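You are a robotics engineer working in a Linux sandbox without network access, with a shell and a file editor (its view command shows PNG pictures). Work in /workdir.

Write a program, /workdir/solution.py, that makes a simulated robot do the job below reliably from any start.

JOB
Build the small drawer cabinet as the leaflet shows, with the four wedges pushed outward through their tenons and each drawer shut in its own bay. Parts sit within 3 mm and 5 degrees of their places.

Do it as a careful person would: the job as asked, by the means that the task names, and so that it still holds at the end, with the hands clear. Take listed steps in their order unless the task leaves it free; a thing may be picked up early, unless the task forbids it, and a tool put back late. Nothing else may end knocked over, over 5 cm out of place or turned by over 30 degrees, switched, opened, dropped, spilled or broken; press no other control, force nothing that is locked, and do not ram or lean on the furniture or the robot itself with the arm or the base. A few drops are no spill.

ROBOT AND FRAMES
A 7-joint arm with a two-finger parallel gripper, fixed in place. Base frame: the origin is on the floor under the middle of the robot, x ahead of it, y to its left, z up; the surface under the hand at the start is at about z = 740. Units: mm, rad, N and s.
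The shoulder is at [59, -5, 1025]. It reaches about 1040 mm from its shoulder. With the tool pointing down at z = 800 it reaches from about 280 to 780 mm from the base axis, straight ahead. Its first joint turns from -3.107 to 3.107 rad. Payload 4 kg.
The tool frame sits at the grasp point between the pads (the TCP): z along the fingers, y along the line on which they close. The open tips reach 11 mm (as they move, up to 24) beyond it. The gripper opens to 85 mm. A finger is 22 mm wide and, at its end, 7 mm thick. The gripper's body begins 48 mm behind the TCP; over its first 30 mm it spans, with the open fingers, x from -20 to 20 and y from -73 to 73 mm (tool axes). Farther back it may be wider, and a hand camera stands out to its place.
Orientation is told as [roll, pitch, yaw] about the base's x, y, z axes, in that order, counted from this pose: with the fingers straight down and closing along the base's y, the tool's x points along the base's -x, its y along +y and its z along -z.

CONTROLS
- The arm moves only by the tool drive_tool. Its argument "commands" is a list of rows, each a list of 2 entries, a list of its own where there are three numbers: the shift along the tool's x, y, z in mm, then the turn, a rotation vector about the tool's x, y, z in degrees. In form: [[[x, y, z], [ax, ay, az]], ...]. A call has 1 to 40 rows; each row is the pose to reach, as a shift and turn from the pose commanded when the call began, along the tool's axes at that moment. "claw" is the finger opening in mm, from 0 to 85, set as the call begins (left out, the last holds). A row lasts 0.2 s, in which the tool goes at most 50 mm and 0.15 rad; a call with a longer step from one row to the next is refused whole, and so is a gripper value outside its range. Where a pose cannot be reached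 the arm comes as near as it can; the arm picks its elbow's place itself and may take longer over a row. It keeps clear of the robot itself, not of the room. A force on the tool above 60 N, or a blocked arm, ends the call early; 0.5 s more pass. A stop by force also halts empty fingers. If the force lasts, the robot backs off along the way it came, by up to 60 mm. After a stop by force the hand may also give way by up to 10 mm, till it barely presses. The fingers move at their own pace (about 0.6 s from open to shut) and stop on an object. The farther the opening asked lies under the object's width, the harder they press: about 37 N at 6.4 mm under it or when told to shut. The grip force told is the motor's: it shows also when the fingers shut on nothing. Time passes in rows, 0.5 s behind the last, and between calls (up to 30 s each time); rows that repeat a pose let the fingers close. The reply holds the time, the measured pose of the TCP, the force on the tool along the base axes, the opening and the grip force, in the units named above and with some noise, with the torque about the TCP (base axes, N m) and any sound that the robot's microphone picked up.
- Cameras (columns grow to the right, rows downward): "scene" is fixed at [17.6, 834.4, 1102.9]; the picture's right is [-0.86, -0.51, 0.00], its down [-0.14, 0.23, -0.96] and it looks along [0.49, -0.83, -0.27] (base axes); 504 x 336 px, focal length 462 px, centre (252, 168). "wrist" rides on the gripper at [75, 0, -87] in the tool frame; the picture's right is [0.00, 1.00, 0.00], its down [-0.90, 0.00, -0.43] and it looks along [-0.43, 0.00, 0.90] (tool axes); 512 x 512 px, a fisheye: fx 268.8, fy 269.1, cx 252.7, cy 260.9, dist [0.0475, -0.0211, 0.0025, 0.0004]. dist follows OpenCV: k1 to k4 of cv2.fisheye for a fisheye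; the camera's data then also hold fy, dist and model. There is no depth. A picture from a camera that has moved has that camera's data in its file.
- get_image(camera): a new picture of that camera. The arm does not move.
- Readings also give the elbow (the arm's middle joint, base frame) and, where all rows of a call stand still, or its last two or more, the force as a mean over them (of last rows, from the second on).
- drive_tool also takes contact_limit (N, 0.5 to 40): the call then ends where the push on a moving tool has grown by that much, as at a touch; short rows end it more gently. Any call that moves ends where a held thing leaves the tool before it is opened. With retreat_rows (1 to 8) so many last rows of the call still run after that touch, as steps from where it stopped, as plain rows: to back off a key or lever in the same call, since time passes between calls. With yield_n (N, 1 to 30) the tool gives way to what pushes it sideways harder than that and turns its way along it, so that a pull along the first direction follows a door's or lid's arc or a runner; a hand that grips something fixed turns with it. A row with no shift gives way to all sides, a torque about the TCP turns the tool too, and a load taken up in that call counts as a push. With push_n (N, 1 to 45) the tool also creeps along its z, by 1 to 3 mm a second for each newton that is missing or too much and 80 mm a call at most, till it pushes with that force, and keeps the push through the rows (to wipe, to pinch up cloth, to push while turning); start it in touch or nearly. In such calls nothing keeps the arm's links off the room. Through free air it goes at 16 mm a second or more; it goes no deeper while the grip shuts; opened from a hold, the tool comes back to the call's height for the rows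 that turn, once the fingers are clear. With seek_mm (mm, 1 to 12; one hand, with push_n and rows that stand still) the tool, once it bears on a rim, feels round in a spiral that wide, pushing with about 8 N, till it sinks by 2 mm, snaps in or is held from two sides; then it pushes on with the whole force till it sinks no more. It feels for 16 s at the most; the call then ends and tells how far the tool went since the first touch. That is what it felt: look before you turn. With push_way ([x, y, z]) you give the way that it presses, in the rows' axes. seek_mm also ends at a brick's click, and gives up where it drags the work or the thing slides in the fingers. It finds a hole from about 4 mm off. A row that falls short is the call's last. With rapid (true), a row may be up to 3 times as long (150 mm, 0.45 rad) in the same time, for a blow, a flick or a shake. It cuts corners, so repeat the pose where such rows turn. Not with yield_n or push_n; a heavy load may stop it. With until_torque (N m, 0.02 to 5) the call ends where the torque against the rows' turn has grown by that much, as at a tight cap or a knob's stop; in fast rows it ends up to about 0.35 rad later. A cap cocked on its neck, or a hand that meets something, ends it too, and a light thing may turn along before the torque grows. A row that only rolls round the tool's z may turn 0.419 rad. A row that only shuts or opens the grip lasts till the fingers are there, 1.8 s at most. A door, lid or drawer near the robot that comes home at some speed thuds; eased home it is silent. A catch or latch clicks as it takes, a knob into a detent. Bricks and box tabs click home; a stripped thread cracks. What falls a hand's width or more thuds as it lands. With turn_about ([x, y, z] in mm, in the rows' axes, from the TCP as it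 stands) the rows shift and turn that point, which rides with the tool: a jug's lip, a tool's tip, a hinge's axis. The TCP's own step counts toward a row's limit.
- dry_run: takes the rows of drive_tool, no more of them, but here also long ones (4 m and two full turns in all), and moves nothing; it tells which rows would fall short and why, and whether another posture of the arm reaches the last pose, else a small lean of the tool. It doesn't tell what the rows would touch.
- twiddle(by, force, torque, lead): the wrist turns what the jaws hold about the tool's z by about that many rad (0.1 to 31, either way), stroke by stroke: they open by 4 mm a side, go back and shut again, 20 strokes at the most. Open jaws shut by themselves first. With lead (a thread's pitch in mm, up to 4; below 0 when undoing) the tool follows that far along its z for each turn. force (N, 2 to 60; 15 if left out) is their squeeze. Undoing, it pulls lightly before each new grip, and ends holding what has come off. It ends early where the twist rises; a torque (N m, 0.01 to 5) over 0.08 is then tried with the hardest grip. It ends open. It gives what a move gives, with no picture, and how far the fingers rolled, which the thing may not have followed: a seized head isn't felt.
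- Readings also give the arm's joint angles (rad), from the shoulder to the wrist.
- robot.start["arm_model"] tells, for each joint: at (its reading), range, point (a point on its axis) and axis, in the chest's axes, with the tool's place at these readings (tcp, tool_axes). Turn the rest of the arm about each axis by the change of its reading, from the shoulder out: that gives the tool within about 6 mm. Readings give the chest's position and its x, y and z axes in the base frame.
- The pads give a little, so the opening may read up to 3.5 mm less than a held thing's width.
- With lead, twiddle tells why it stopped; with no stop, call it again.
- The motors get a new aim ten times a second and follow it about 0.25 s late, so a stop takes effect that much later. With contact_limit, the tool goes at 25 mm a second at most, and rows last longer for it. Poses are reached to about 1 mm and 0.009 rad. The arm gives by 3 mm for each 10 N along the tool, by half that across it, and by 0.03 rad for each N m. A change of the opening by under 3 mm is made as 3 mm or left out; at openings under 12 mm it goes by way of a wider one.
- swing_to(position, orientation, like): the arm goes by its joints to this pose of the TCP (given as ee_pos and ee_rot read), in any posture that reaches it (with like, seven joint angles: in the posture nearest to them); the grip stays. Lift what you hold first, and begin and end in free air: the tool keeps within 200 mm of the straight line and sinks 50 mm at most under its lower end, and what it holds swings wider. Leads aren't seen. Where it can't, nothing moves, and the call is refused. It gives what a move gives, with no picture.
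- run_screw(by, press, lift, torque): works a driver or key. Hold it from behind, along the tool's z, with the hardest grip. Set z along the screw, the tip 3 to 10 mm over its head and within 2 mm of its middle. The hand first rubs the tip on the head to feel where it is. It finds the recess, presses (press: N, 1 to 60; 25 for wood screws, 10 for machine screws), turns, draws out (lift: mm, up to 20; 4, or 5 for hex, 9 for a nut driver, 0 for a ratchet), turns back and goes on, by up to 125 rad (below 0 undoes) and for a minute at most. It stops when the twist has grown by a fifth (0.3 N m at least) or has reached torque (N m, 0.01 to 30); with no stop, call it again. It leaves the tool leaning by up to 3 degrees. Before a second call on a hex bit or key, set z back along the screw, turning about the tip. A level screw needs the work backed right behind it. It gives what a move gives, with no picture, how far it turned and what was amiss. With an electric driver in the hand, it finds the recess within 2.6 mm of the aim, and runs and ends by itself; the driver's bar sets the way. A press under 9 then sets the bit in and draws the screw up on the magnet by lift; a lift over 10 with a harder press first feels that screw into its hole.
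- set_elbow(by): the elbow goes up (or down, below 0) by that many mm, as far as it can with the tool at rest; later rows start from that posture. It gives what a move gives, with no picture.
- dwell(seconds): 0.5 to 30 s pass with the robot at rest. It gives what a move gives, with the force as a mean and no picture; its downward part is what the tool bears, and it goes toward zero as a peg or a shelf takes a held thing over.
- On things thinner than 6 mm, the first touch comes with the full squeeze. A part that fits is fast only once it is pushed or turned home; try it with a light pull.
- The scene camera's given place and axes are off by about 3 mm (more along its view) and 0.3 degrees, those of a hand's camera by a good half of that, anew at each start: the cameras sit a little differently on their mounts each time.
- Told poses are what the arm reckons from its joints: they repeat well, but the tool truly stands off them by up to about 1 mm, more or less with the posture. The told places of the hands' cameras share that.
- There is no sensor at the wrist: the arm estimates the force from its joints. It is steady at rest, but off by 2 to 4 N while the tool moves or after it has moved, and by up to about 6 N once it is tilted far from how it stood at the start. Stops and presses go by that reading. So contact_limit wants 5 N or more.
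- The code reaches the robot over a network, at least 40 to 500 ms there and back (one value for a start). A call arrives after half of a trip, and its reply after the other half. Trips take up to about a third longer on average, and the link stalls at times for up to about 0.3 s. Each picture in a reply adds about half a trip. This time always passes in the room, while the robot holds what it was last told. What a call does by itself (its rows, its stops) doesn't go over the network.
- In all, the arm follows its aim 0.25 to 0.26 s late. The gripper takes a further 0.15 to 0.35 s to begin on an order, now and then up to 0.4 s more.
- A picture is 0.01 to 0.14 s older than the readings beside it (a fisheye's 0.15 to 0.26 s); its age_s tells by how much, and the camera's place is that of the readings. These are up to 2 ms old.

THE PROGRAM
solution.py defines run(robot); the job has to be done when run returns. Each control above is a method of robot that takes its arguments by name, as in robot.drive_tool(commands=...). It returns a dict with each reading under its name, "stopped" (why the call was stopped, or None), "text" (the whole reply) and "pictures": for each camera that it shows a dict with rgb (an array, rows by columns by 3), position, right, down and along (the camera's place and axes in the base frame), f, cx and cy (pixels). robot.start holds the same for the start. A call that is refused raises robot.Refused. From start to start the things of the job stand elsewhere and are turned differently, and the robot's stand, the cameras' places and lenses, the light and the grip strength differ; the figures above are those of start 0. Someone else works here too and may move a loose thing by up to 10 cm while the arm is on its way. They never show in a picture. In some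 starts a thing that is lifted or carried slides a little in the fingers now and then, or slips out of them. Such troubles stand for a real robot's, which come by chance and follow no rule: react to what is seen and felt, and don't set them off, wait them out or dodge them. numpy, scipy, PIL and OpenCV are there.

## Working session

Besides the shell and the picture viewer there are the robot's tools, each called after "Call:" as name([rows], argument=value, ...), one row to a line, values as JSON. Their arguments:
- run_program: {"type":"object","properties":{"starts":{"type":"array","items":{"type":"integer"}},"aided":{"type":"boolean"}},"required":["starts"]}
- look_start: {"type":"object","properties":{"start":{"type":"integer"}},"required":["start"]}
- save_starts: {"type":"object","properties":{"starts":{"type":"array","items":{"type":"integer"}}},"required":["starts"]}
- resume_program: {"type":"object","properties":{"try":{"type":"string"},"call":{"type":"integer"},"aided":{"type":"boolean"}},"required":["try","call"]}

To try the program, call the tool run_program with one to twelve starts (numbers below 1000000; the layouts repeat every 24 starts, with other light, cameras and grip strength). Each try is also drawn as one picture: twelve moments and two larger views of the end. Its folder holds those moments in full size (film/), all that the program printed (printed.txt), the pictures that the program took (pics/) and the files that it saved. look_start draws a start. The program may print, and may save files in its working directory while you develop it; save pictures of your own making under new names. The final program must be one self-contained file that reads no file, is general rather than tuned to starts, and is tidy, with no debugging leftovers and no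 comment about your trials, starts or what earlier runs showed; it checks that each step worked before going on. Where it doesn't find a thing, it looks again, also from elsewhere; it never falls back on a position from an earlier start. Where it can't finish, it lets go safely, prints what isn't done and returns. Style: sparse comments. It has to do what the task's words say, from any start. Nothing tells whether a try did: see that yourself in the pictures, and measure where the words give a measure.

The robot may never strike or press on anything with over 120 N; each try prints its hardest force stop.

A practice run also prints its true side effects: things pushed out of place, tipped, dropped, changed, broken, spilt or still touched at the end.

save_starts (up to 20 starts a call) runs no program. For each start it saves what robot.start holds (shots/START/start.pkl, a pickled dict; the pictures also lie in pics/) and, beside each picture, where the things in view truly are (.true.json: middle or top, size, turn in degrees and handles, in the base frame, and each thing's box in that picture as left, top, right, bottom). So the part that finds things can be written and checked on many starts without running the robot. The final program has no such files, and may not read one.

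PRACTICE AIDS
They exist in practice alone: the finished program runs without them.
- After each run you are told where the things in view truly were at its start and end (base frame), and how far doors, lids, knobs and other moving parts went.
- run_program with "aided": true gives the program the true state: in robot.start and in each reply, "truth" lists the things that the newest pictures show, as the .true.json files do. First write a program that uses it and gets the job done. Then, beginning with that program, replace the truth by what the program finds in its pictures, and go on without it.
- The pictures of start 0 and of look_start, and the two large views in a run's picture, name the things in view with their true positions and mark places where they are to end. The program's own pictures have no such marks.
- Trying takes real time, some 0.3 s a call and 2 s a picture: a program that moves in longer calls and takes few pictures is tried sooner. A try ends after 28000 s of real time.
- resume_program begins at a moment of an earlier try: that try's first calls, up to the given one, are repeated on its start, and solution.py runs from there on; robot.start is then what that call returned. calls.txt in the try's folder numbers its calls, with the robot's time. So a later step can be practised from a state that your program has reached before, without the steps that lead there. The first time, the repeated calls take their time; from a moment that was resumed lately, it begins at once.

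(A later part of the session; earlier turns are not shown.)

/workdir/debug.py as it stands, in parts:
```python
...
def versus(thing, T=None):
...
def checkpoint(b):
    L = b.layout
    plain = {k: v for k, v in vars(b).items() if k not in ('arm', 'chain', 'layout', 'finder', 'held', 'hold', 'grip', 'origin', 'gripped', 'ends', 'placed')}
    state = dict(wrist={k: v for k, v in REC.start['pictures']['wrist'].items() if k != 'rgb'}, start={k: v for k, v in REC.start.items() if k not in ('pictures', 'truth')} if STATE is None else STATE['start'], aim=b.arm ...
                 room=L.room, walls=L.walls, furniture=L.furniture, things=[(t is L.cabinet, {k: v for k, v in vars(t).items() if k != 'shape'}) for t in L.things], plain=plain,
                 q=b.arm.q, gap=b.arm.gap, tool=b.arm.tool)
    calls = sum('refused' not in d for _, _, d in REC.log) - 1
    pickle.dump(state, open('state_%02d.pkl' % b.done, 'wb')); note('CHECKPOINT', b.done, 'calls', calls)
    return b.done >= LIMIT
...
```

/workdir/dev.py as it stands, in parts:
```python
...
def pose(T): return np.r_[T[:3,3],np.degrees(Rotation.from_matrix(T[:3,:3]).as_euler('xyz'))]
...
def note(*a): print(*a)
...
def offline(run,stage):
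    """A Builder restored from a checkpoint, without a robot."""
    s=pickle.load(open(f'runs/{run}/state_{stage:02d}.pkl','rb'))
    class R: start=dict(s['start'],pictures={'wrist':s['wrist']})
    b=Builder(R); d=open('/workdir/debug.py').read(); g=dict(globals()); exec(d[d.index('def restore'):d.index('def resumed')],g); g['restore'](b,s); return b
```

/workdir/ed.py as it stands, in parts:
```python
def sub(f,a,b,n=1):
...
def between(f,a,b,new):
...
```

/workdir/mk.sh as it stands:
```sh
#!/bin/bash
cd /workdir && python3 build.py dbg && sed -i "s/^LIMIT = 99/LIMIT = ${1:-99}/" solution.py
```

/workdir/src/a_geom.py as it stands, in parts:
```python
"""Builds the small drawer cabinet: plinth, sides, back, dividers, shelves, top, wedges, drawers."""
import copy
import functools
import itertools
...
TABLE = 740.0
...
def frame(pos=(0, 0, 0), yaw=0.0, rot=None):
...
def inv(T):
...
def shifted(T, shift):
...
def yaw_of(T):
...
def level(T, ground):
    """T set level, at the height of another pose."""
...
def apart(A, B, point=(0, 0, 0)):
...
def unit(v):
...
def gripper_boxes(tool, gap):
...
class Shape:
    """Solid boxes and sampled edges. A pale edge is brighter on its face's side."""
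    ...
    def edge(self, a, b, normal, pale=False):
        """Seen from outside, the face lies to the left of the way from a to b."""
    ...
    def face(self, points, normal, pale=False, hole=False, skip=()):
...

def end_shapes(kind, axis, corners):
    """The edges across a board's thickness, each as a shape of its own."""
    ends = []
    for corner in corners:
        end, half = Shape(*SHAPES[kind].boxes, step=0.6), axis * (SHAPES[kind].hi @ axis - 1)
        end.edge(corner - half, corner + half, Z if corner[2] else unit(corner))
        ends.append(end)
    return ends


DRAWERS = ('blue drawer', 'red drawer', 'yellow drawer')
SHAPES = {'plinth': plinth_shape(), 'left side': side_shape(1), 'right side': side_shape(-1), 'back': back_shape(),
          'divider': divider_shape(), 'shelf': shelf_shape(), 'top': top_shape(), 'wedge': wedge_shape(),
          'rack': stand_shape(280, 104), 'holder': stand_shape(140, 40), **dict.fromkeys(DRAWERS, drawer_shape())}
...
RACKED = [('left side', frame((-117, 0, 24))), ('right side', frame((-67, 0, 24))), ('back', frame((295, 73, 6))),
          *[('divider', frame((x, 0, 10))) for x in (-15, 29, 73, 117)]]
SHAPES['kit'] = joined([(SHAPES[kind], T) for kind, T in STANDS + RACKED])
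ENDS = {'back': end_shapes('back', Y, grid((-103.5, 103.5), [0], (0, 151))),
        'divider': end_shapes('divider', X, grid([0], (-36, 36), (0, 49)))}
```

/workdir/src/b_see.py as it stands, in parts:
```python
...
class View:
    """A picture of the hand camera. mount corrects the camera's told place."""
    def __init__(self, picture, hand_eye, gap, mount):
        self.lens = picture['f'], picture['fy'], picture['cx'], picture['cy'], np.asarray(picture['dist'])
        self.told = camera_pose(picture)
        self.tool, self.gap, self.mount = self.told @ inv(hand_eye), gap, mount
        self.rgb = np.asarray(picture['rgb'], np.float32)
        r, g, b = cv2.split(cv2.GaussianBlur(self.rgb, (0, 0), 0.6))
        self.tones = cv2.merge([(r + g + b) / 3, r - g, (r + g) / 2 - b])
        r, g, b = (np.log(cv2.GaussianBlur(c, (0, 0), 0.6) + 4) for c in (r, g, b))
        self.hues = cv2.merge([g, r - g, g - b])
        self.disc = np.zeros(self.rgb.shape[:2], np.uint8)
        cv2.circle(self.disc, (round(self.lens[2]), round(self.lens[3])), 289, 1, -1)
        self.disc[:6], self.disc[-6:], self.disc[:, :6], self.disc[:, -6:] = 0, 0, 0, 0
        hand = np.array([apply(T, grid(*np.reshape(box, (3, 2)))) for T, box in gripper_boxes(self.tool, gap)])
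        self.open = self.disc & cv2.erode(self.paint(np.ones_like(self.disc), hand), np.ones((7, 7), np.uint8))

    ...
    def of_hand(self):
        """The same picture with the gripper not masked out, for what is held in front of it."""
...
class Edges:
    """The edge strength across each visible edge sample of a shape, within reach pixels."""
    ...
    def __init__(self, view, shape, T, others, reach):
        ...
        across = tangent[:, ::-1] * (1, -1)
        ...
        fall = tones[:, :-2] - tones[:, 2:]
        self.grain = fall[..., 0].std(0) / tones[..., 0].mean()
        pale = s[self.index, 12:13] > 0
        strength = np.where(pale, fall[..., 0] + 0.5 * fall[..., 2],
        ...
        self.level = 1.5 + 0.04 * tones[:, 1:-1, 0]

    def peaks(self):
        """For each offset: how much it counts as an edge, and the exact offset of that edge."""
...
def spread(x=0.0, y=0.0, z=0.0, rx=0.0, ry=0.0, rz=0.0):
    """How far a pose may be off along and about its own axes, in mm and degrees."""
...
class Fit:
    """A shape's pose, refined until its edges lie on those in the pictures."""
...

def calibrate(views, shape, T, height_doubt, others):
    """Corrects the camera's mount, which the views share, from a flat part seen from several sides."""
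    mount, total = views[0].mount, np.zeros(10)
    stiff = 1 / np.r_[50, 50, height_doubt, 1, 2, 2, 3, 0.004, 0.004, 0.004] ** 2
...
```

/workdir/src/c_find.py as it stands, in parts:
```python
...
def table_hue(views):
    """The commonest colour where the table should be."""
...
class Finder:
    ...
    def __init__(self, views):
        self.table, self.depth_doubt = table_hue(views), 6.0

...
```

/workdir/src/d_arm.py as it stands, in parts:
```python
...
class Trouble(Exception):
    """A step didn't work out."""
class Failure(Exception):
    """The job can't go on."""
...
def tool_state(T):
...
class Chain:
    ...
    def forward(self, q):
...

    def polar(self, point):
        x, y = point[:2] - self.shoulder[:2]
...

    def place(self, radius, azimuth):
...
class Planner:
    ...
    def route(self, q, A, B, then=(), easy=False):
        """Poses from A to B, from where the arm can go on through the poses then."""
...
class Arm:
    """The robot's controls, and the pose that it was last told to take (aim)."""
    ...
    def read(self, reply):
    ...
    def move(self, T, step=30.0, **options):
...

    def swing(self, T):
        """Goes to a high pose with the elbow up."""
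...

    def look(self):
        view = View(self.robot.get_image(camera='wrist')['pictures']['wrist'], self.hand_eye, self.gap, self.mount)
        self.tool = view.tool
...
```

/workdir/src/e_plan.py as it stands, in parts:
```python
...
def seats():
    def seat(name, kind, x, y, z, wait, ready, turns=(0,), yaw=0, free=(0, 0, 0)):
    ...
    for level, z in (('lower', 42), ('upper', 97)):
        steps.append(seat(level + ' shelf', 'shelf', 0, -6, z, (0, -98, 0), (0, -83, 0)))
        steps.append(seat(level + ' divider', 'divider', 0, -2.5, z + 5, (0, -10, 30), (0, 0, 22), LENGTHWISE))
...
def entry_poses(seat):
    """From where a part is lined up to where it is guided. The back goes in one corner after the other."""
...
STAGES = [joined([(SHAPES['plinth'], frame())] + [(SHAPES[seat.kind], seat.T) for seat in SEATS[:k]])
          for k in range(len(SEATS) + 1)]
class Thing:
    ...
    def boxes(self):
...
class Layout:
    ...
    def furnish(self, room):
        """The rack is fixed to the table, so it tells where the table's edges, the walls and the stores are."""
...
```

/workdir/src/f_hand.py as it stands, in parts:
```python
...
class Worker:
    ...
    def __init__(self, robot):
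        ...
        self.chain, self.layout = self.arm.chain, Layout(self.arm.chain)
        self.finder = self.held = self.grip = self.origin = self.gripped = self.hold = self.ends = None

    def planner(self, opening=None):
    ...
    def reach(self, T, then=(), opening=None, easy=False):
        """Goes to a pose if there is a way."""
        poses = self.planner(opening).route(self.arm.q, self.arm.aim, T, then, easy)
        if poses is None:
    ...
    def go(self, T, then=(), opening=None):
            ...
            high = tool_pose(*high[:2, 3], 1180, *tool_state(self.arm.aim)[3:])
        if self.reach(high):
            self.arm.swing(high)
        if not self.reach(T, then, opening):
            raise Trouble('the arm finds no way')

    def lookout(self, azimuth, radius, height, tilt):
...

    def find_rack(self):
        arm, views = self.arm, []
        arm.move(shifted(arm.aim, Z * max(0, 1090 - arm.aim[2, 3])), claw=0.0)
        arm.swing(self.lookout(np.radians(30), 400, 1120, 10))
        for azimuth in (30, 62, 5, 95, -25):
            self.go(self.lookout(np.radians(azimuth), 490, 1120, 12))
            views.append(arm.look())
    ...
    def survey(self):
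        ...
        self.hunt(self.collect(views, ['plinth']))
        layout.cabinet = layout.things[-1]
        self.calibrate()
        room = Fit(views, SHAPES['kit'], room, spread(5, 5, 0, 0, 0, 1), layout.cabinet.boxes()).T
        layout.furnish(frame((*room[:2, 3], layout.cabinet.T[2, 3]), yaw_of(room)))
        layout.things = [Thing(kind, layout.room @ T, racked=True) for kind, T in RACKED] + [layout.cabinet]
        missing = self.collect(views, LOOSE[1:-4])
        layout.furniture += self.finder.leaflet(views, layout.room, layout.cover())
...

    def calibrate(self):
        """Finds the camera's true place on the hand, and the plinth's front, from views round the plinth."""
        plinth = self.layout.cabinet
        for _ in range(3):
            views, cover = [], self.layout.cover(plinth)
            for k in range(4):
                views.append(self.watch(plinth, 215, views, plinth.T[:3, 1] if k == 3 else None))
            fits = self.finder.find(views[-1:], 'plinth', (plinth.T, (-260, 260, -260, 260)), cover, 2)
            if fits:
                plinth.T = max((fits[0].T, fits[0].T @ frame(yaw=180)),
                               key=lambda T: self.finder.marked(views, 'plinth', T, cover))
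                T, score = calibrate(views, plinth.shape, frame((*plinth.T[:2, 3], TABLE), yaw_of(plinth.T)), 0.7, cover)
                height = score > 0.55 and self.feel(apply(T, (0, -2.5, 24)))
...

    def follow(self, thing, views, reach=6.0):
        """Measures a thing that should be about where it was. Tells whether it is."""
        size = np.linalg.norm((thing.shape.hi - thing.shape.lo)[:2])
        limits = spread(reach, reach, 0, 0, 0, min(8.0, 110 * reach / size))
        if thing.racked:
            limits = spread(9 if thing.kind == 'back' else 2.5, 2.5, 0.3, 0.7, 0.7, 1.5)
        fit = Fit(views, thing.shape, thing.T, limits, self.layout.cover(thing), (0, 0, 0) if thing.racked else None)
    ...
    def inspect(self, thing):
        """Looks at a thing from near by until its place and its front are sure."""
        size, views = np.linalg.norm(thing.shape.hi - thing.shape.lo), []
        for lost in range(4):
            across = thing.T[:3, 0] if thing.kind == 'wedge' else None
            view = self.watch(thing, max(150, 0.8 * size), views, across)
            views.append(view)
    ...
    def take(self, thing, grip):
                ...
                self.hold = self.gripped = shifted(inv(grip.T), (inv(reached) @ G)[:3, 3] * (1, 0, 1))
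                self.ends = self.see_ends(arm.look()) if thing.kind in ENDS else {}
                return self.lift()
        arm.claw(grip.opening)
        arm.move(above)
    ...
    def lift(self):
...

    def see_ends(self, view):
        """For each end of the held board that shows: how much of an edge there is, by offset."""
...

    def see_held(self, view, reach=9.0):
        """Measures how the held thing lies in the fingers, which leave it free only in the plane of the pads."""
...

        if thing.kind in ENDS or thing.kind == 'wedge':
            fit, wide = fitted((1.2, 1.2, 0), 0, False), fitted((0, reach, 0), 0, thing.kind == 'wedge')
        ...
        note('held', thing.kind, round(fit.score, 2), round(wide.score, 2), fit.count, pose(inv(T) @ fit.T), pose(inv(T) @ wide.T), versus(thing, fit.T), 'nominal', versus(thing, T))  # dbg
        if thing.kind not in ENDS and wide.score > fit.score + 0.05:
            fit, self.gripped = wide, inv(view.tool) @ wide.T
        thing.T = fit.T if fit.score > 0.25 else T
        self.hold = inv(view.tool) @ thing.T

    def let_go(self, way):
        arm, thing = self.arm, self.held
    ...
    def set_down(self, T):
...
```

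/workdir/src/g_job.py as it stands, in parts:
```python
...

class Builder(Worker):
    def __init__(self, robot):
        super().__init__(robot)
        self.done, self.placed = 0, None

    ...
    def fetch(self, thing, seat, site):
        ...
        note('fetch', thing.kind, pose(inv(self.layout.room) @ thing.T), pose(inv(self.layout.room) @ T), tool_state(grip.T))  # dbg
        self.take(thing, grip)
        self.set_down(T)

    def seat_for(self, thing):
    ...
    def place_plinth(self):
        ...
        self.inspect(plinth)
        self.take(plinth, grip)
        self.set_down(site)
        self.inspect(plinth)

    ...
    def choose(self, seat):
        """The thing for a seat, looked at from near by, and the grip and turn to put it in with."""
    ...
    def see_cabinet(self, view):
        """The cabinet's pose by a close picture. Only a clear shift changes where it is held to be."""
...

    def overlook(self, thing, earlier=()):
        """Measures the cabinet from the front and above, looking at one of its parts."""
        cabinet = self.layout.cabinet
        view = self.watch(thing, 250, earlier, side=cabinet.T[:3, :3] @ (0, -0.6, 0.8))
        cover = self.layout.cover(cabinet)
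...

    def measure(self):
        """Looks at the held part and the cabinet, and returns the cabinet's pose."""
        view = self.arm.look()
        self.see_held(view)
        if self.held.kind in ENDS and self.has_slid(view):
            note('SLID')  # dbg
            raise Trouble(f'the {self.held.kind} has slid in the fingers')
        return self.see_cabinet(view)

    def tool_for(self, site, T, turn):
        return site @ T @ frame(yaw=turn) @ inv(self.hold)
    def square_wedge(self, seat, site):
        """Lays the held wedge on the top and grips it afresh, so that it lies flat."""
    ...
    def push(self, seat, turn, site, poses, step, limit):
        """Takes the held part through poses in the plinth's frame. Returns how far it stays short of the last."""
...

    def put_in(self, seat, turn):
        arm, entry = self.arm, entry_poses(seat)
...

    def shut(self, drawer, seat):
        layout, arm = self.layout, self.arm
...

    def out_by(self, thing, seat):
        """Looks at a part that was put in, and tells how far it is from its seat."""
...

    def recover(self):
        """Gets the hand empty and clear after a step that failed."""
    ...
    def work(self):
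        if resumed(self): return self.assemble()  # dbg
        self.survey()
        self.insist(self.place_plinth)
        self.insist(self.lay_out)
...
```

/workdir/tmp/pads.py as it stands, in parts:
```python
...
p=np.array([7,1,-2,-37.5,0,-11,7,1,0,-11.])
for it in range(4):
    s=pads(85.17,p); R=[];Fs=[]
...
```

```bash
cd /workdir && rm -rf tmp/src_018 && cp -r src tmp/src_018 && cat ed.py && cat > tmp/e1.py <<'E'
from ed import *
# pads
sub('a','''def end_shapes(kind, axis, corners):
    """The edges across a board's thickness, each as a shape of its own."""
    ends = []
    for corner in corners:
        end, half = Shape(*SHAPES[kind].boxes, step=0.6), axis * (SHAPES[kind].hi @ axis - 1)
        end.edge(corner - half, corner + half, Z if corner[2] else unit(corner))
        ends.append(end)
    return ends
''','''def foot_shape(x):
    """The short edge under one end of the back."""
    s = Shape(*SHAPES['back'].boxes, step=0.6)
    s.edge((x, -2, 0), (x, 2, 0), X * np.sign(x))
    return s


def pads_shape():
    """The pads of the open fingers, in the tool's frame."""
    s = Shape((-10, 10, 45, 48, -25, 8), (-10, 10, -48, -45, -25, 8), step=1)
    for k in (-1, 1):
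        s.face([(11, k * y, z) for y, z in ((44.05, 8.45), (49.2, 8.45), (49.2, -25.65), (44.05, -25.65))], X)
        s.face([(x, k * 42.6, z) for x, z in ((10, 11.75), (-10.8, 11.55), (-10.8, -23))], -k * Y, skip=(2,))
    return s
''')
between('a',"ENDS = {'back'",None,"FEET = [foot_shape(x) for x in (-103.5, 103.5)]\nEDGE_ON = ('back', 'divider')\n")
sub('b',"        self.grain = fall[..., 0].std(0) / tones[..., 0].mean()\n","")
between('b','\n\ndef calibrate(',None,'')
sub('c',"table_hue(views), 6.0","table_hue(views), 4.0")
# arm
sub('d','''    def polar(self, point):''','''    def sag(self, q):
        """How far the elbow lies under its highest place, for the same wrist."""
        points = self.forward(q)[1]
        axis = unit(points[5] - self.shoulder)
        out = points[3] - self.shoulder - axis * (axis @ (points[3] - self.shoulder))
        return np.linalg.norm(out) * np.sqrt(1 - axis[2] ** 2) - out[2]

    def polar(self, point):''')
sub('d','''    def swing(self, T):''','''    def raise_elbow(self):
        sag = self.chain.sag(self.q)
        if sag > 15:
            before = self.q  # dbg
            self.read(self.robot.set_elbow(by=float(sag + 5)))
            note('elbow', round(sag), round(self.chain.sag(self.q)), before, self.q, pose(inv(self.aim) @ self.tool))  # dbg
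            if apart(self.aim, self.tool)[0] > 2.5:
                self.aim = self.tool

    def swing(self, T):''')
sub('d','''    def look(self):
        view = View(self.robot.get_image(camera='wrist')['pictures']['wrist'], self.hand_eye, self.gap, self.mount)''','''    def calibrate(self, view):
        """Corrects the camera's told place by where the open fingers show. Tells whether they do."""
        view, limits = view.of_hand(), spread(6, 6, 6, 0.3, 0.3, 0.3)
        fit = Fit([view], pads_shape(), view.tool, limits, (), self.hand_eye[:3, 3])
        fit = Fit([view], pads_shape(), fit.T, limits, (), self.hand_eye[:3, 3], False)
        if fit.score > 0.7:
            self.mount[:] = inv(view.told) @ view.tool @ inv(fit.T) @ view.told
        note('calibrated', round(fit.score, 2), pose(self.mount))  # dbg
        return fit.score > 0.7

    def look(self):
        view = View(self.robot.get_image(camera='wrist')['pictures']['wrist'], self.hand_eye, self.gap, self.mount)''')
# shelves end just short of the back
sub('e',"(0, -98, 0), (0, -83, 0)))","(0, -98, 0), (0, -83, 0), free=(0, -0.8, 0)))")
E
./r tmp/e1.py; cat > tmp/t.py <<'E'
from dev import *
import dev
R=[]
for k in [*range(24),*range(100,160)]:
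    s=pickle.load(open(f'shots/{k}/start.pkl','rb'))
    class Rb: start=s
    a=Arm(Rb); out=[]; dev.note=lambda *x:out.append(x); a.calibrate(View(s['pictures']['wrist'],a.hand_eye,a.gap,a.mount)); R.append(np.r_[out[0][1],out[0][2],a.chain.sag(a.q)])
R=np.array(R); print(R.mean(0),R.std(0),R.min(0),R.max(0),R[[1,5,9]],sep='\n')
E
./r tmp/t.py
```

```text
def sub(f,a,b,n=1):
    f='/workdir/src/'+[x for x in __import__('os').listdir('/workdir/src') if x.startswith(f)][0]
    s=open(f).read(); assert s.count(a)>=1,(f,a); assert n==0 or s.count(a)==1,('ambiguous',f,a); open(f,'w').write(s.replace(a,b))
def between(f,a,b,new):
    f='/workdir/src/'+[x for x in __import__('os').listdir('/workdir/src') if x.startswith(f)][0]
    s=open(f).read(); assert s.count(a)==1,(f,a,s.count(a)); i=s.index(a); j=s.index(b,i+1) if b else len(s); open(f,'w').write(s[:i]+new+s[j:])
[ 0.92  0.02 -0.    0.03  0.    0.07  0.01 12.48]
[ 0.02  0.96  1.06  2.08  0.06  0.07  0.1  22.81]
[ 0.85 -2.48 -2.76 -4.42 -0.15 -0.08 -0.23  0.02]
[  0.95   2.15   2.24   5.59   0.17   0.33   0.27 102.53]
[[ 0.92  0.34  1.2  -2.61  0.06 -0.   -0.15 22.2 ]
 [ 0.94 -0.19  1.61  0.88  0.01  0.18  0.1  33.02]
 [ 0.88  0.72 -1.3  -2.44 -0.05 -0.08 -0.17 34.91]]
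```

```bash
cd /workdir && sed -i "s/^p=np.array(\[7,1,-2.*/for v in VS: v.lens=(v.lens[0],v.lens[1],v.lens[2]+float(sys.argv[1]),v.lens[3]+float(sys.argv[1]),v.lens[4])\np=np.array([6.61,1.47,-2.41,-36.52,0.88,-10.79,6.66,1.47,0.67,-10.84])/; s/for it in range(4)/for it in range(3)/" tmp/pads.py && (./r tmp/pads.py 0.5 | sed -n '5,12p' & ./r tmp/pads.py -0.5 > tmp/o2.txt; wait; echo; sed -n '5,22p' tmp/o2.txt)
```

```text
mean [0.17 0.01 0.   0.01 0.11 0.02] sd [0.97 1.06 2.08 0.05 0.06 0.1 ] score 0.85 0.92
[  6.77   1.6   -2.01 -36.28   1.03 -10.6    6.77   1.57   0.77 -10.69]
0  k-1: res 0.72 sd 0.74 w 0.93  k1: res 0.73 sd 0.76 w 0.92
1  k-1: res 0.74 sd 0.75 w 0.97  k1: res 0.74 sd 0.75 w 0.97
2  k-1: res -0.05 sd 0.30 w 0.79  k1: res -0.05 sd 0.34 w 0.82
3  k-1: res -0.05 sd 0.15 w 0.96  k1: res -0.05 sd 0.16 w 0.95
4  k-1: res 0.86 sd 0.89 w 0.95  k1: res 0.86 sd 0.89 w 0.96
5  k-1: res 0.79 sd 0.82 w 0.95  k1: res 0.78 sd 0.81 w 0.97

mean [-0.09  0.01  0.    0.    0.01 -0.  ] sd [0.96 1.06 2.07 0.05 0.06 0.1 ] score 0.85 0.92
[  6.46   1.34  -2.81 -36.77   0.73 -10.98   6.55   1.37   0.58 -11.  ]
0  k-1: res -0.13 sd 0.23 w 0.92  k1: res -0.14 sd 0.25 w 0.92
1  k-1: res -0.14 sd 0.18 w 0.97  k1: res -0.14 sd 0.19 w 0.97
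2  k-1: res -0.01 sd 0.27 w 0.80  k1: res -0.01 sd 0.33 w 0.82
3  k-1: res 0.05 sd 0.15 w 0.96  k1: res 0.05 sd 0.16 w 0.96
4  k-1: res -0.12 sd 0.25 w 0.95  k1: res -0.12 sd 0.25 w 0.96
5  k-1: res -0.15 sd 0.26 w 0.95  k1: res -0.15 sd 0.26 w 0.97
0 [ 1.02 -0.09 -2.31 -0.09 -0.01 -0.04]
1 [ 0.22  1.17 -2.64  0.04 -0.06 -0.16]
2 [ 1.05 -0.71  2.74 -0.01 -0.01  0.08]
3 [-1.01 -0.36  2.67  0.03  0.1   0.2 ]
5 [-0.25  1.61  0.86  0.01  0.1   0.09]
6 [ 0.23 -1.01 -0.52 -0.01  0.07  0.07]
8 [-0.67  0.23 -2.42 -0.05 -0.01  0.03]
9 [ 0.6  -1.29 -2.46 -0.04 -0.14 -0.18]
10 [ 1.16  0.84 -1.65 -0.07 -0.02  0.03]
11 [ 1.31  0.71  2.53  0.15 -0.03  0.  ]
```

```bash
cd /workdir && cat > tmp/e2.py <<'E'
from ed import *
sub('b',"picture['cx'], picture['cy'], np","picture['cx'] - 0.5, picture['cy'] - 0.5, np")
sub('a',"((44.05, 8.45), (49.2, 8.45), (49.2, -25.65), (44.05, -25.65))","((43.95, 8.05), (49.1, 8.05), (49.1, -25.9), (43.95, -25.9))")
sub('a',"((10, 11.75), (-10.8, 11.55), (-10.8, -23))","((10, 11.6), (-11, 11.45), (-11, -23))")
sub('f','''        poses = self.planner(opening).route(''','''        self.arm.raise_elbow()
        poses = self.planner(opening).route(''')
sub('f','''        if self.reach(high):
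            self.arm.swing(high)
''','''        if self.reach(high):
            with contextlib.suppress(self.arm.robot.Refused):
                self.arm.swing(high)
''')
sub('a','import copy\n','import contextlib\nimport copy\n')
sub('f','''        arm, views = self.arm, []
        arm.move(shifted(arm.aim, Z * max(0, 1090 - arm.aim[2, 3])), claw=0.0)
        arm.swing(self.lookout(np.radians(30), 400, 1120, 10))
        for azimuth''','''        arm, views = self.arm, []
        for azimuth''')
sub('f',"self.go(self.lookout(np.radians(azimuth), 490, 1120, 12))","self.go(self.lookout(np.radians(azimuth), 490, 1120, 12), opening=0)")
sub('f','''    def find_rack(self):''','''    def calibrate(self):
        arm = self.arm
        arm.move(shifted(arm.aim, Z * max(0, 1090 - arm.aim[2, 3])), claw=85.0)
        arm.swing(self.lookout(np.radians(30), 400, 1120, 10))
        for azimuth in (50, 10, 70, None):
            if arm.calibrate(arm.look()):
                return
            if azimuth is None:
                raise Failure('the fingers do not show in the hand camera')
            self.go(self.lookout(np.radians(azimuth), 490, 1120, 12))

    def find_rack(self):''')
sub('f','''        layout.cabinet = layout.things[-1]
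        self.calibrate()
        room = Fit(views, SHAPES['kit'], room, spread(5, 5, 0, 0, 0, 1), layout.cabinet.boxes()).T
        layout.furnish(frame((*room[:2, 3], layout.cabinet.T[2, 3]), yaw_of(room)))
        layout.things = [Thing(kind, layout.room @ T, racked=True) for kind, T in RACKED] + [layout.cabinet]
''','''        plinth = layout.cabinet = layout.things[-1]
        self.inspect(plinth)
        note('height', plinth.T[2, 3])  # dbg
        if abs(plinth.T[2, 3] - TABLE) < 2.5:
            plinth.T = level(plinth.T, room)
        self.finder.depth_doubt = 0.0
        layout.furnish(Fit(views, SHAPES['kit'], level(room, plinth.T), spread(5, 5, 0, 0, 0, 1), plinth.boxes()).T)
        layout.things = [Thing(kind, layout.room @ T, racked=True) for kind, T in RACKED] + [plinth]
''')
between('f','    def calibrate(self):\n        """Finds the camera','    def follow(','')
sub('f',"limits = spread(reach, reach, 0, 0, 0, min(8.0, 110 * reach / size))","limits = spread(reach, reach, self.finder.depth_doubt, 0, 0, min(8.0, 110 * reach / size))")
sub('f',"limits = spread(9 if thing.kind == 'back' else 2.5, 2.5, 0.3, 0.7, 0.7, 1.5)","limits = spread(2.5 * reach if thing.kind == 'back' else 2.5, 2.5, 0.3, 0.7, 0.7, 1.5)")
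sub('f','''            across = thing.T[:3, 0] if thing.kind == 'wedge' else None
''','''            across = {'wedge': thing.T[:3, 0], 'plinth': thing.T[:3, 1]}.get(thing.kind)
''')
sub('f',"for lost in range(4):","for _ in range(5):")
sub('f','''                self.ends = self.see_ends(arm.look()) if thing.kind in ENDS else {}
                return self.lift()
''','''                self.feet = self.see_feet(arm.look()) if thing.kind == 'back' else {}
                return
''')
sub('f',"self.hold = self.ends = None","self.hold = self.feet = None")
between('f','    def see_ends(','    def see_held(','''    def see_feet(self, view):
        """For each lower corner of the held back that shows: how much of an edge there is, by offset."""
        cover = self.layout.cover(self.held) + gripper_boxes(view.tool, view.gap)
        found = [Edges(view.of_hand(), foot, view.tool @ self.gripped, cover, 16) for foot in FEET]
        return {k: gaussian_filter1d(e.peaks()[0].mean(0), 1.5) for k, e in enumerate(found) if e.count > 3}

    def has_slid(self, view):
        """Whether a corner of the held back shows elsewhere than when it was gripped."""
        feet = self.see_feet(view)
        for k in feet.keys() & self.feet.keys():
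            offsets = np.linspace(-16, 16, len(feet[k]))
            alike = np.correlate(feet[k], self.feet[k] * np.exp(-0.5 * (offsets / 6) ** 2), 'same')
            note('foot', k, offsets[alike.argmax()], (alike[np.abs(offsets) <= 1].max() * 100).round(1), (alike.max() * 100).round(1), offsets[self.feet[k].argmax()], self.feet[k].max().round(2), offsets[feet[k].argmax()], feet[k].max().round(2))  # dbg
            if alike[np.abs(offsets) <= 1].max() < 0.25 * alike.max():
                return True
        return False

''')
sub('f',"if thing.kind in ENDS or","if thing.kind in EDGE_ON or")
sub('f',"if thing.kind not in ENDS and","if thing.kind not in EDGE_ON and")
sub('f','''        thing.T = fit.T if fit.score > 0.25 else T
        self.hold = inv(view.tool) @ thing.T
''','''        thing.T = fit.T if fit.score > 0.25 else T
        self.hold = inv(view.tool) @ thing.T
        return fit.score
''')
sub('g','''        self.take(thing, grip)
        self.set_down(T)
''','''        self.carry(thing, grip, T)
''')
sub('g','''        self.take(plinth, grip)
        self.set_down(site)
''','''        self.carry(plinth, grip, site)
''')
open('/workdir/src/f_hand.py','a').write('''
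    def carry(self, thing, grip, T):
        self.take(thing, grip)
        self.lift()
        self.set_down(T)
''')
between('g','    def measure(self):','    def tool_for(','''    def measure(self):
        """Looks at the held part and the cabinet, and returns the cabinet's pose."""
        self.view = self.arm.look()
        self.sight = self.see_held(self.view)
        return self.see_cabinet(self.view)

''')
between('g','    def put_in(','    def shut(','''    def bring(self, seat, turn):
        """Takes the held part to where it waits before its seat."""
        site = self.layout.cabinet.T
        then = [self.tool_for(site, T, turn) for T in (entry_poses(seat)[0], shifted(seat.T, seat.free + seat.way))]
        self.go(self.tool_for(site, shifted(seat.T, seat.wait), turn), then)
        site = self.measure()
        if seat.kind == 'wedge':
            self.square_wedge(seat, site)
        return site

    def put_in(self, seat, turn, site):
        arm, entry = self.arm, entry_poses(seat)
        free, across = shifted(seat.T, seat.free + 1.2 * seat.way), np.cross(seat.way, Y if seat.kind == 'wedge' else X)
        offsets = [(0, 0), (0, 0), (1, 1), (-1, -1), (1, -1), (-1, 1)][:2 if seat.kind in EDGE_ON else 6]
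        try:
            for a, b in offsets:
                poses = [shifted(T, 0.9 * (a * across + b * np.cross(across, seat.way))) for T in entry]
                arm.move(self.tool_for(site, poses[0], turn), 14)
                site, short, sight = self.measure(), 0.0, self.sight
                if self.has_slid(self.view):
                    note('SLID')  # dbg
                    raise Trouble(f'the {seat.name} has slid in the fingers')
                arm.move(self.tool_for(site, poses[0], turn), 8)
                note('ready', seat.name, pose(inv(self.tool_for(site, poses[0], turn)) @ arm.tool), 'F', arm.force)  # dbg
                if poses[1:]:
                    site, short = self.push(seat, turn, site, poses[1:], 2.0, 9.0)
                    if seat.kind == 'back' and self.sight < 0.6 * sight:
                        raise Trouble('the back has turned in the fingers')
                if short < 3:
                    site, short = self.push(seat, turn, site, [free], 4.5 if poses[1:] else 2.0, 12.0)
                    if short < (9 if seat.kind in EDGE_ON else 3):
                        return
                self.draw_out(seat, site)
            raise Trouble(f'the {seat.name} does not go in')
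        except Trouble:
            self.draw_out(seat, site)
            arm.move(shifted(arm.aim, site[:3, :3] @ (seat.wait - seat.ready)), 14)
            raise

    def draw_out(self, seat, site):
        depth = ((inv(site) @ self.arm.tool @ self.hold)[:3, 3] - seat.T[:3, 3] - seat.ready) @ seat.way
        self.arm.move(shifted(self.arm.aim, -site[:3, :3] @ seat.way * max(depth, 0)), 6)

''')
between('g','    def out_by(','    def recover(','''    def is_seated(self, thing, seat, turn):
        """Looks whether a part sits in its place. One that two pictures show elsewhere gets that pose."""
        views, along = [], np.abs(seat.way @ seat.T[:3, :3])
        side = (-0.55 if seat.T[0, 3] > 0 else 0.55, -0.4, 0.75) if seat.kind == 'divider' else (0, -0.6, 0.8)
        shifts, turns = LEEWAY.get(seat.kind, (1.5 + 9 * along, (1, 1, 1)))
        for _ in range(2):
            views.append(self.overlook(thing, views, side))
            site, cover = self.layout.cabinet.T, self.layout.cover(thing)
            home = site @ seat.T @ frame(yaw=turn)
            fit = Fit(views[-1:], thing.shape, home, spread(1, 1, 1, 0.7, 0.7, 0.7), cover, coarse=False)
            loose = Fit(views[-1:], thing.shape, shifted(home, -5 * site[:3, :3] @ seat.way), spread(*shifts, *turns), cover)
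            note('seated', seat.name, round(fit.score, 2), round(loose.score, 2), fit.count, pose(inv(home) @ fit.T), pose(inv(home) @ loose.T), versus(thing, home))  # dbg
            if fit.score > 0.33 and (loose.score < fit.score + 0.12 or np.less(apart(home, loose.T), 2.2).all()):
                thing.T = home
                return True
        if loose.score < 0.36:
            raise Failure(f'the {seat.name} has left its place')
        thing.T = loose.T
        return False

    def release(self, seat, turn):
        self.placed = self.held, self.grip, turn
        way = {'shelf': (0, -14, 44), **dict.fromkeys(DRAWERS, (0, -40, 30))}.get(seat.kind, Z * max(self.grip.away[2], 45))
        self.held.racked = False
        self.let_go(self.layout.cabinet.T[:3, :3] @ way)

    def build(self, seat):
        layout = self.layout
        if not self.placed:
            thing, grip, turn = self.choose(seat)
            note('==', seat.name, tool_state(grip.T), grip.opening, turn)  # dbg
            self.take(thing, grip)
            self.lift()
            self.put_in(seat, turn, self.bring(seat, turn))
            self.release(seat, turn)
        thing, grip, turn = self.placed
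        for left in (2, 1, 0):
            if seat.kind in DRAWERS:
                self.shut(thing, seat)
            if self.is_seated(thing, seat, turn):
                break
            if not left:
                raise Failure(f'the {seat.name} does not sit in its place')
            note('REDO')  # dbg
            if seat.kind not in DRAWERS:
                self.take(thing, grip)
                self.placed = None
                self.draw_out(seat, layout.cabinet.T)
                self.put_in(seat, turn, self.measure())
                self.release(seat, turn)
        layout.things.remove(thing)
        self.placed, self.done = None, self.done + 1
        layout.cabinet.shape = STAGES[self.done]

''')
sub('g',"def overlook(self, thing, earlier=()):","def overlook(self, thing, earlier=(), side=(0, -0.6, 0.8)):")
sub('g',"side=cabinet.T[:3, :3] @ (0, -0.6, 0.8))","side=cabinet.T[:3, :3] @ side)")
sub('g',"class Builder(Worker):","""# how far a part that was let go may lie from its seat: along and about its own axes
LEEWAY = {'divider': ((2, 6, 7), (7, 1.5, 1.5)), 'back': ((1.5, 1.5, 12), (1, 1, 0.5)), 'top': ((1.5, 1.5, 10), (4, 3, 0.5))}


class Builder(Worker):""")
sub('g',"self.done, self.placed = 0, None","self.done, self.placed, self.view, self.sight = 0, None, None, 0.0")
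sub('g',"        self.survey()\n","        self.calibrate()\n        self.survey()\n")
s=open('/workdir/debug.py').read().replace("'ends', 'placed')","'feet', 'placed', 'view')"); open('/workdir/debug.py','w').write(s)
E
./r tmp/e2.py && ./r tmp/t.py && ./mk.sh
```

```text
[ 0.91 -0.09  0.03 -0.    0.02  0.01 -0.   12.48]
[ 0.02  0.96  1.06  2.07  0.06  0.07  0.1  22.81]
[ 0.85 -2.59 -2.71 -4.44 -0.13 -0.13 -0.24  0.02]
[  0.95   2.02   2.26   5.56   0.19   0.28   0.26 102.53]
[[ 0.92  0.22  1.22 -2.64  0.08 -0.06 -0.16 22.2 ]
 [ 0.94 -0.3   1.64  0.85  0.04  0.12  0.09 33.02]
 [ 0.88  0.59 -1.27 -2.46 -0.02 -0.13 -0.18 34.91]]
1909 lines
```

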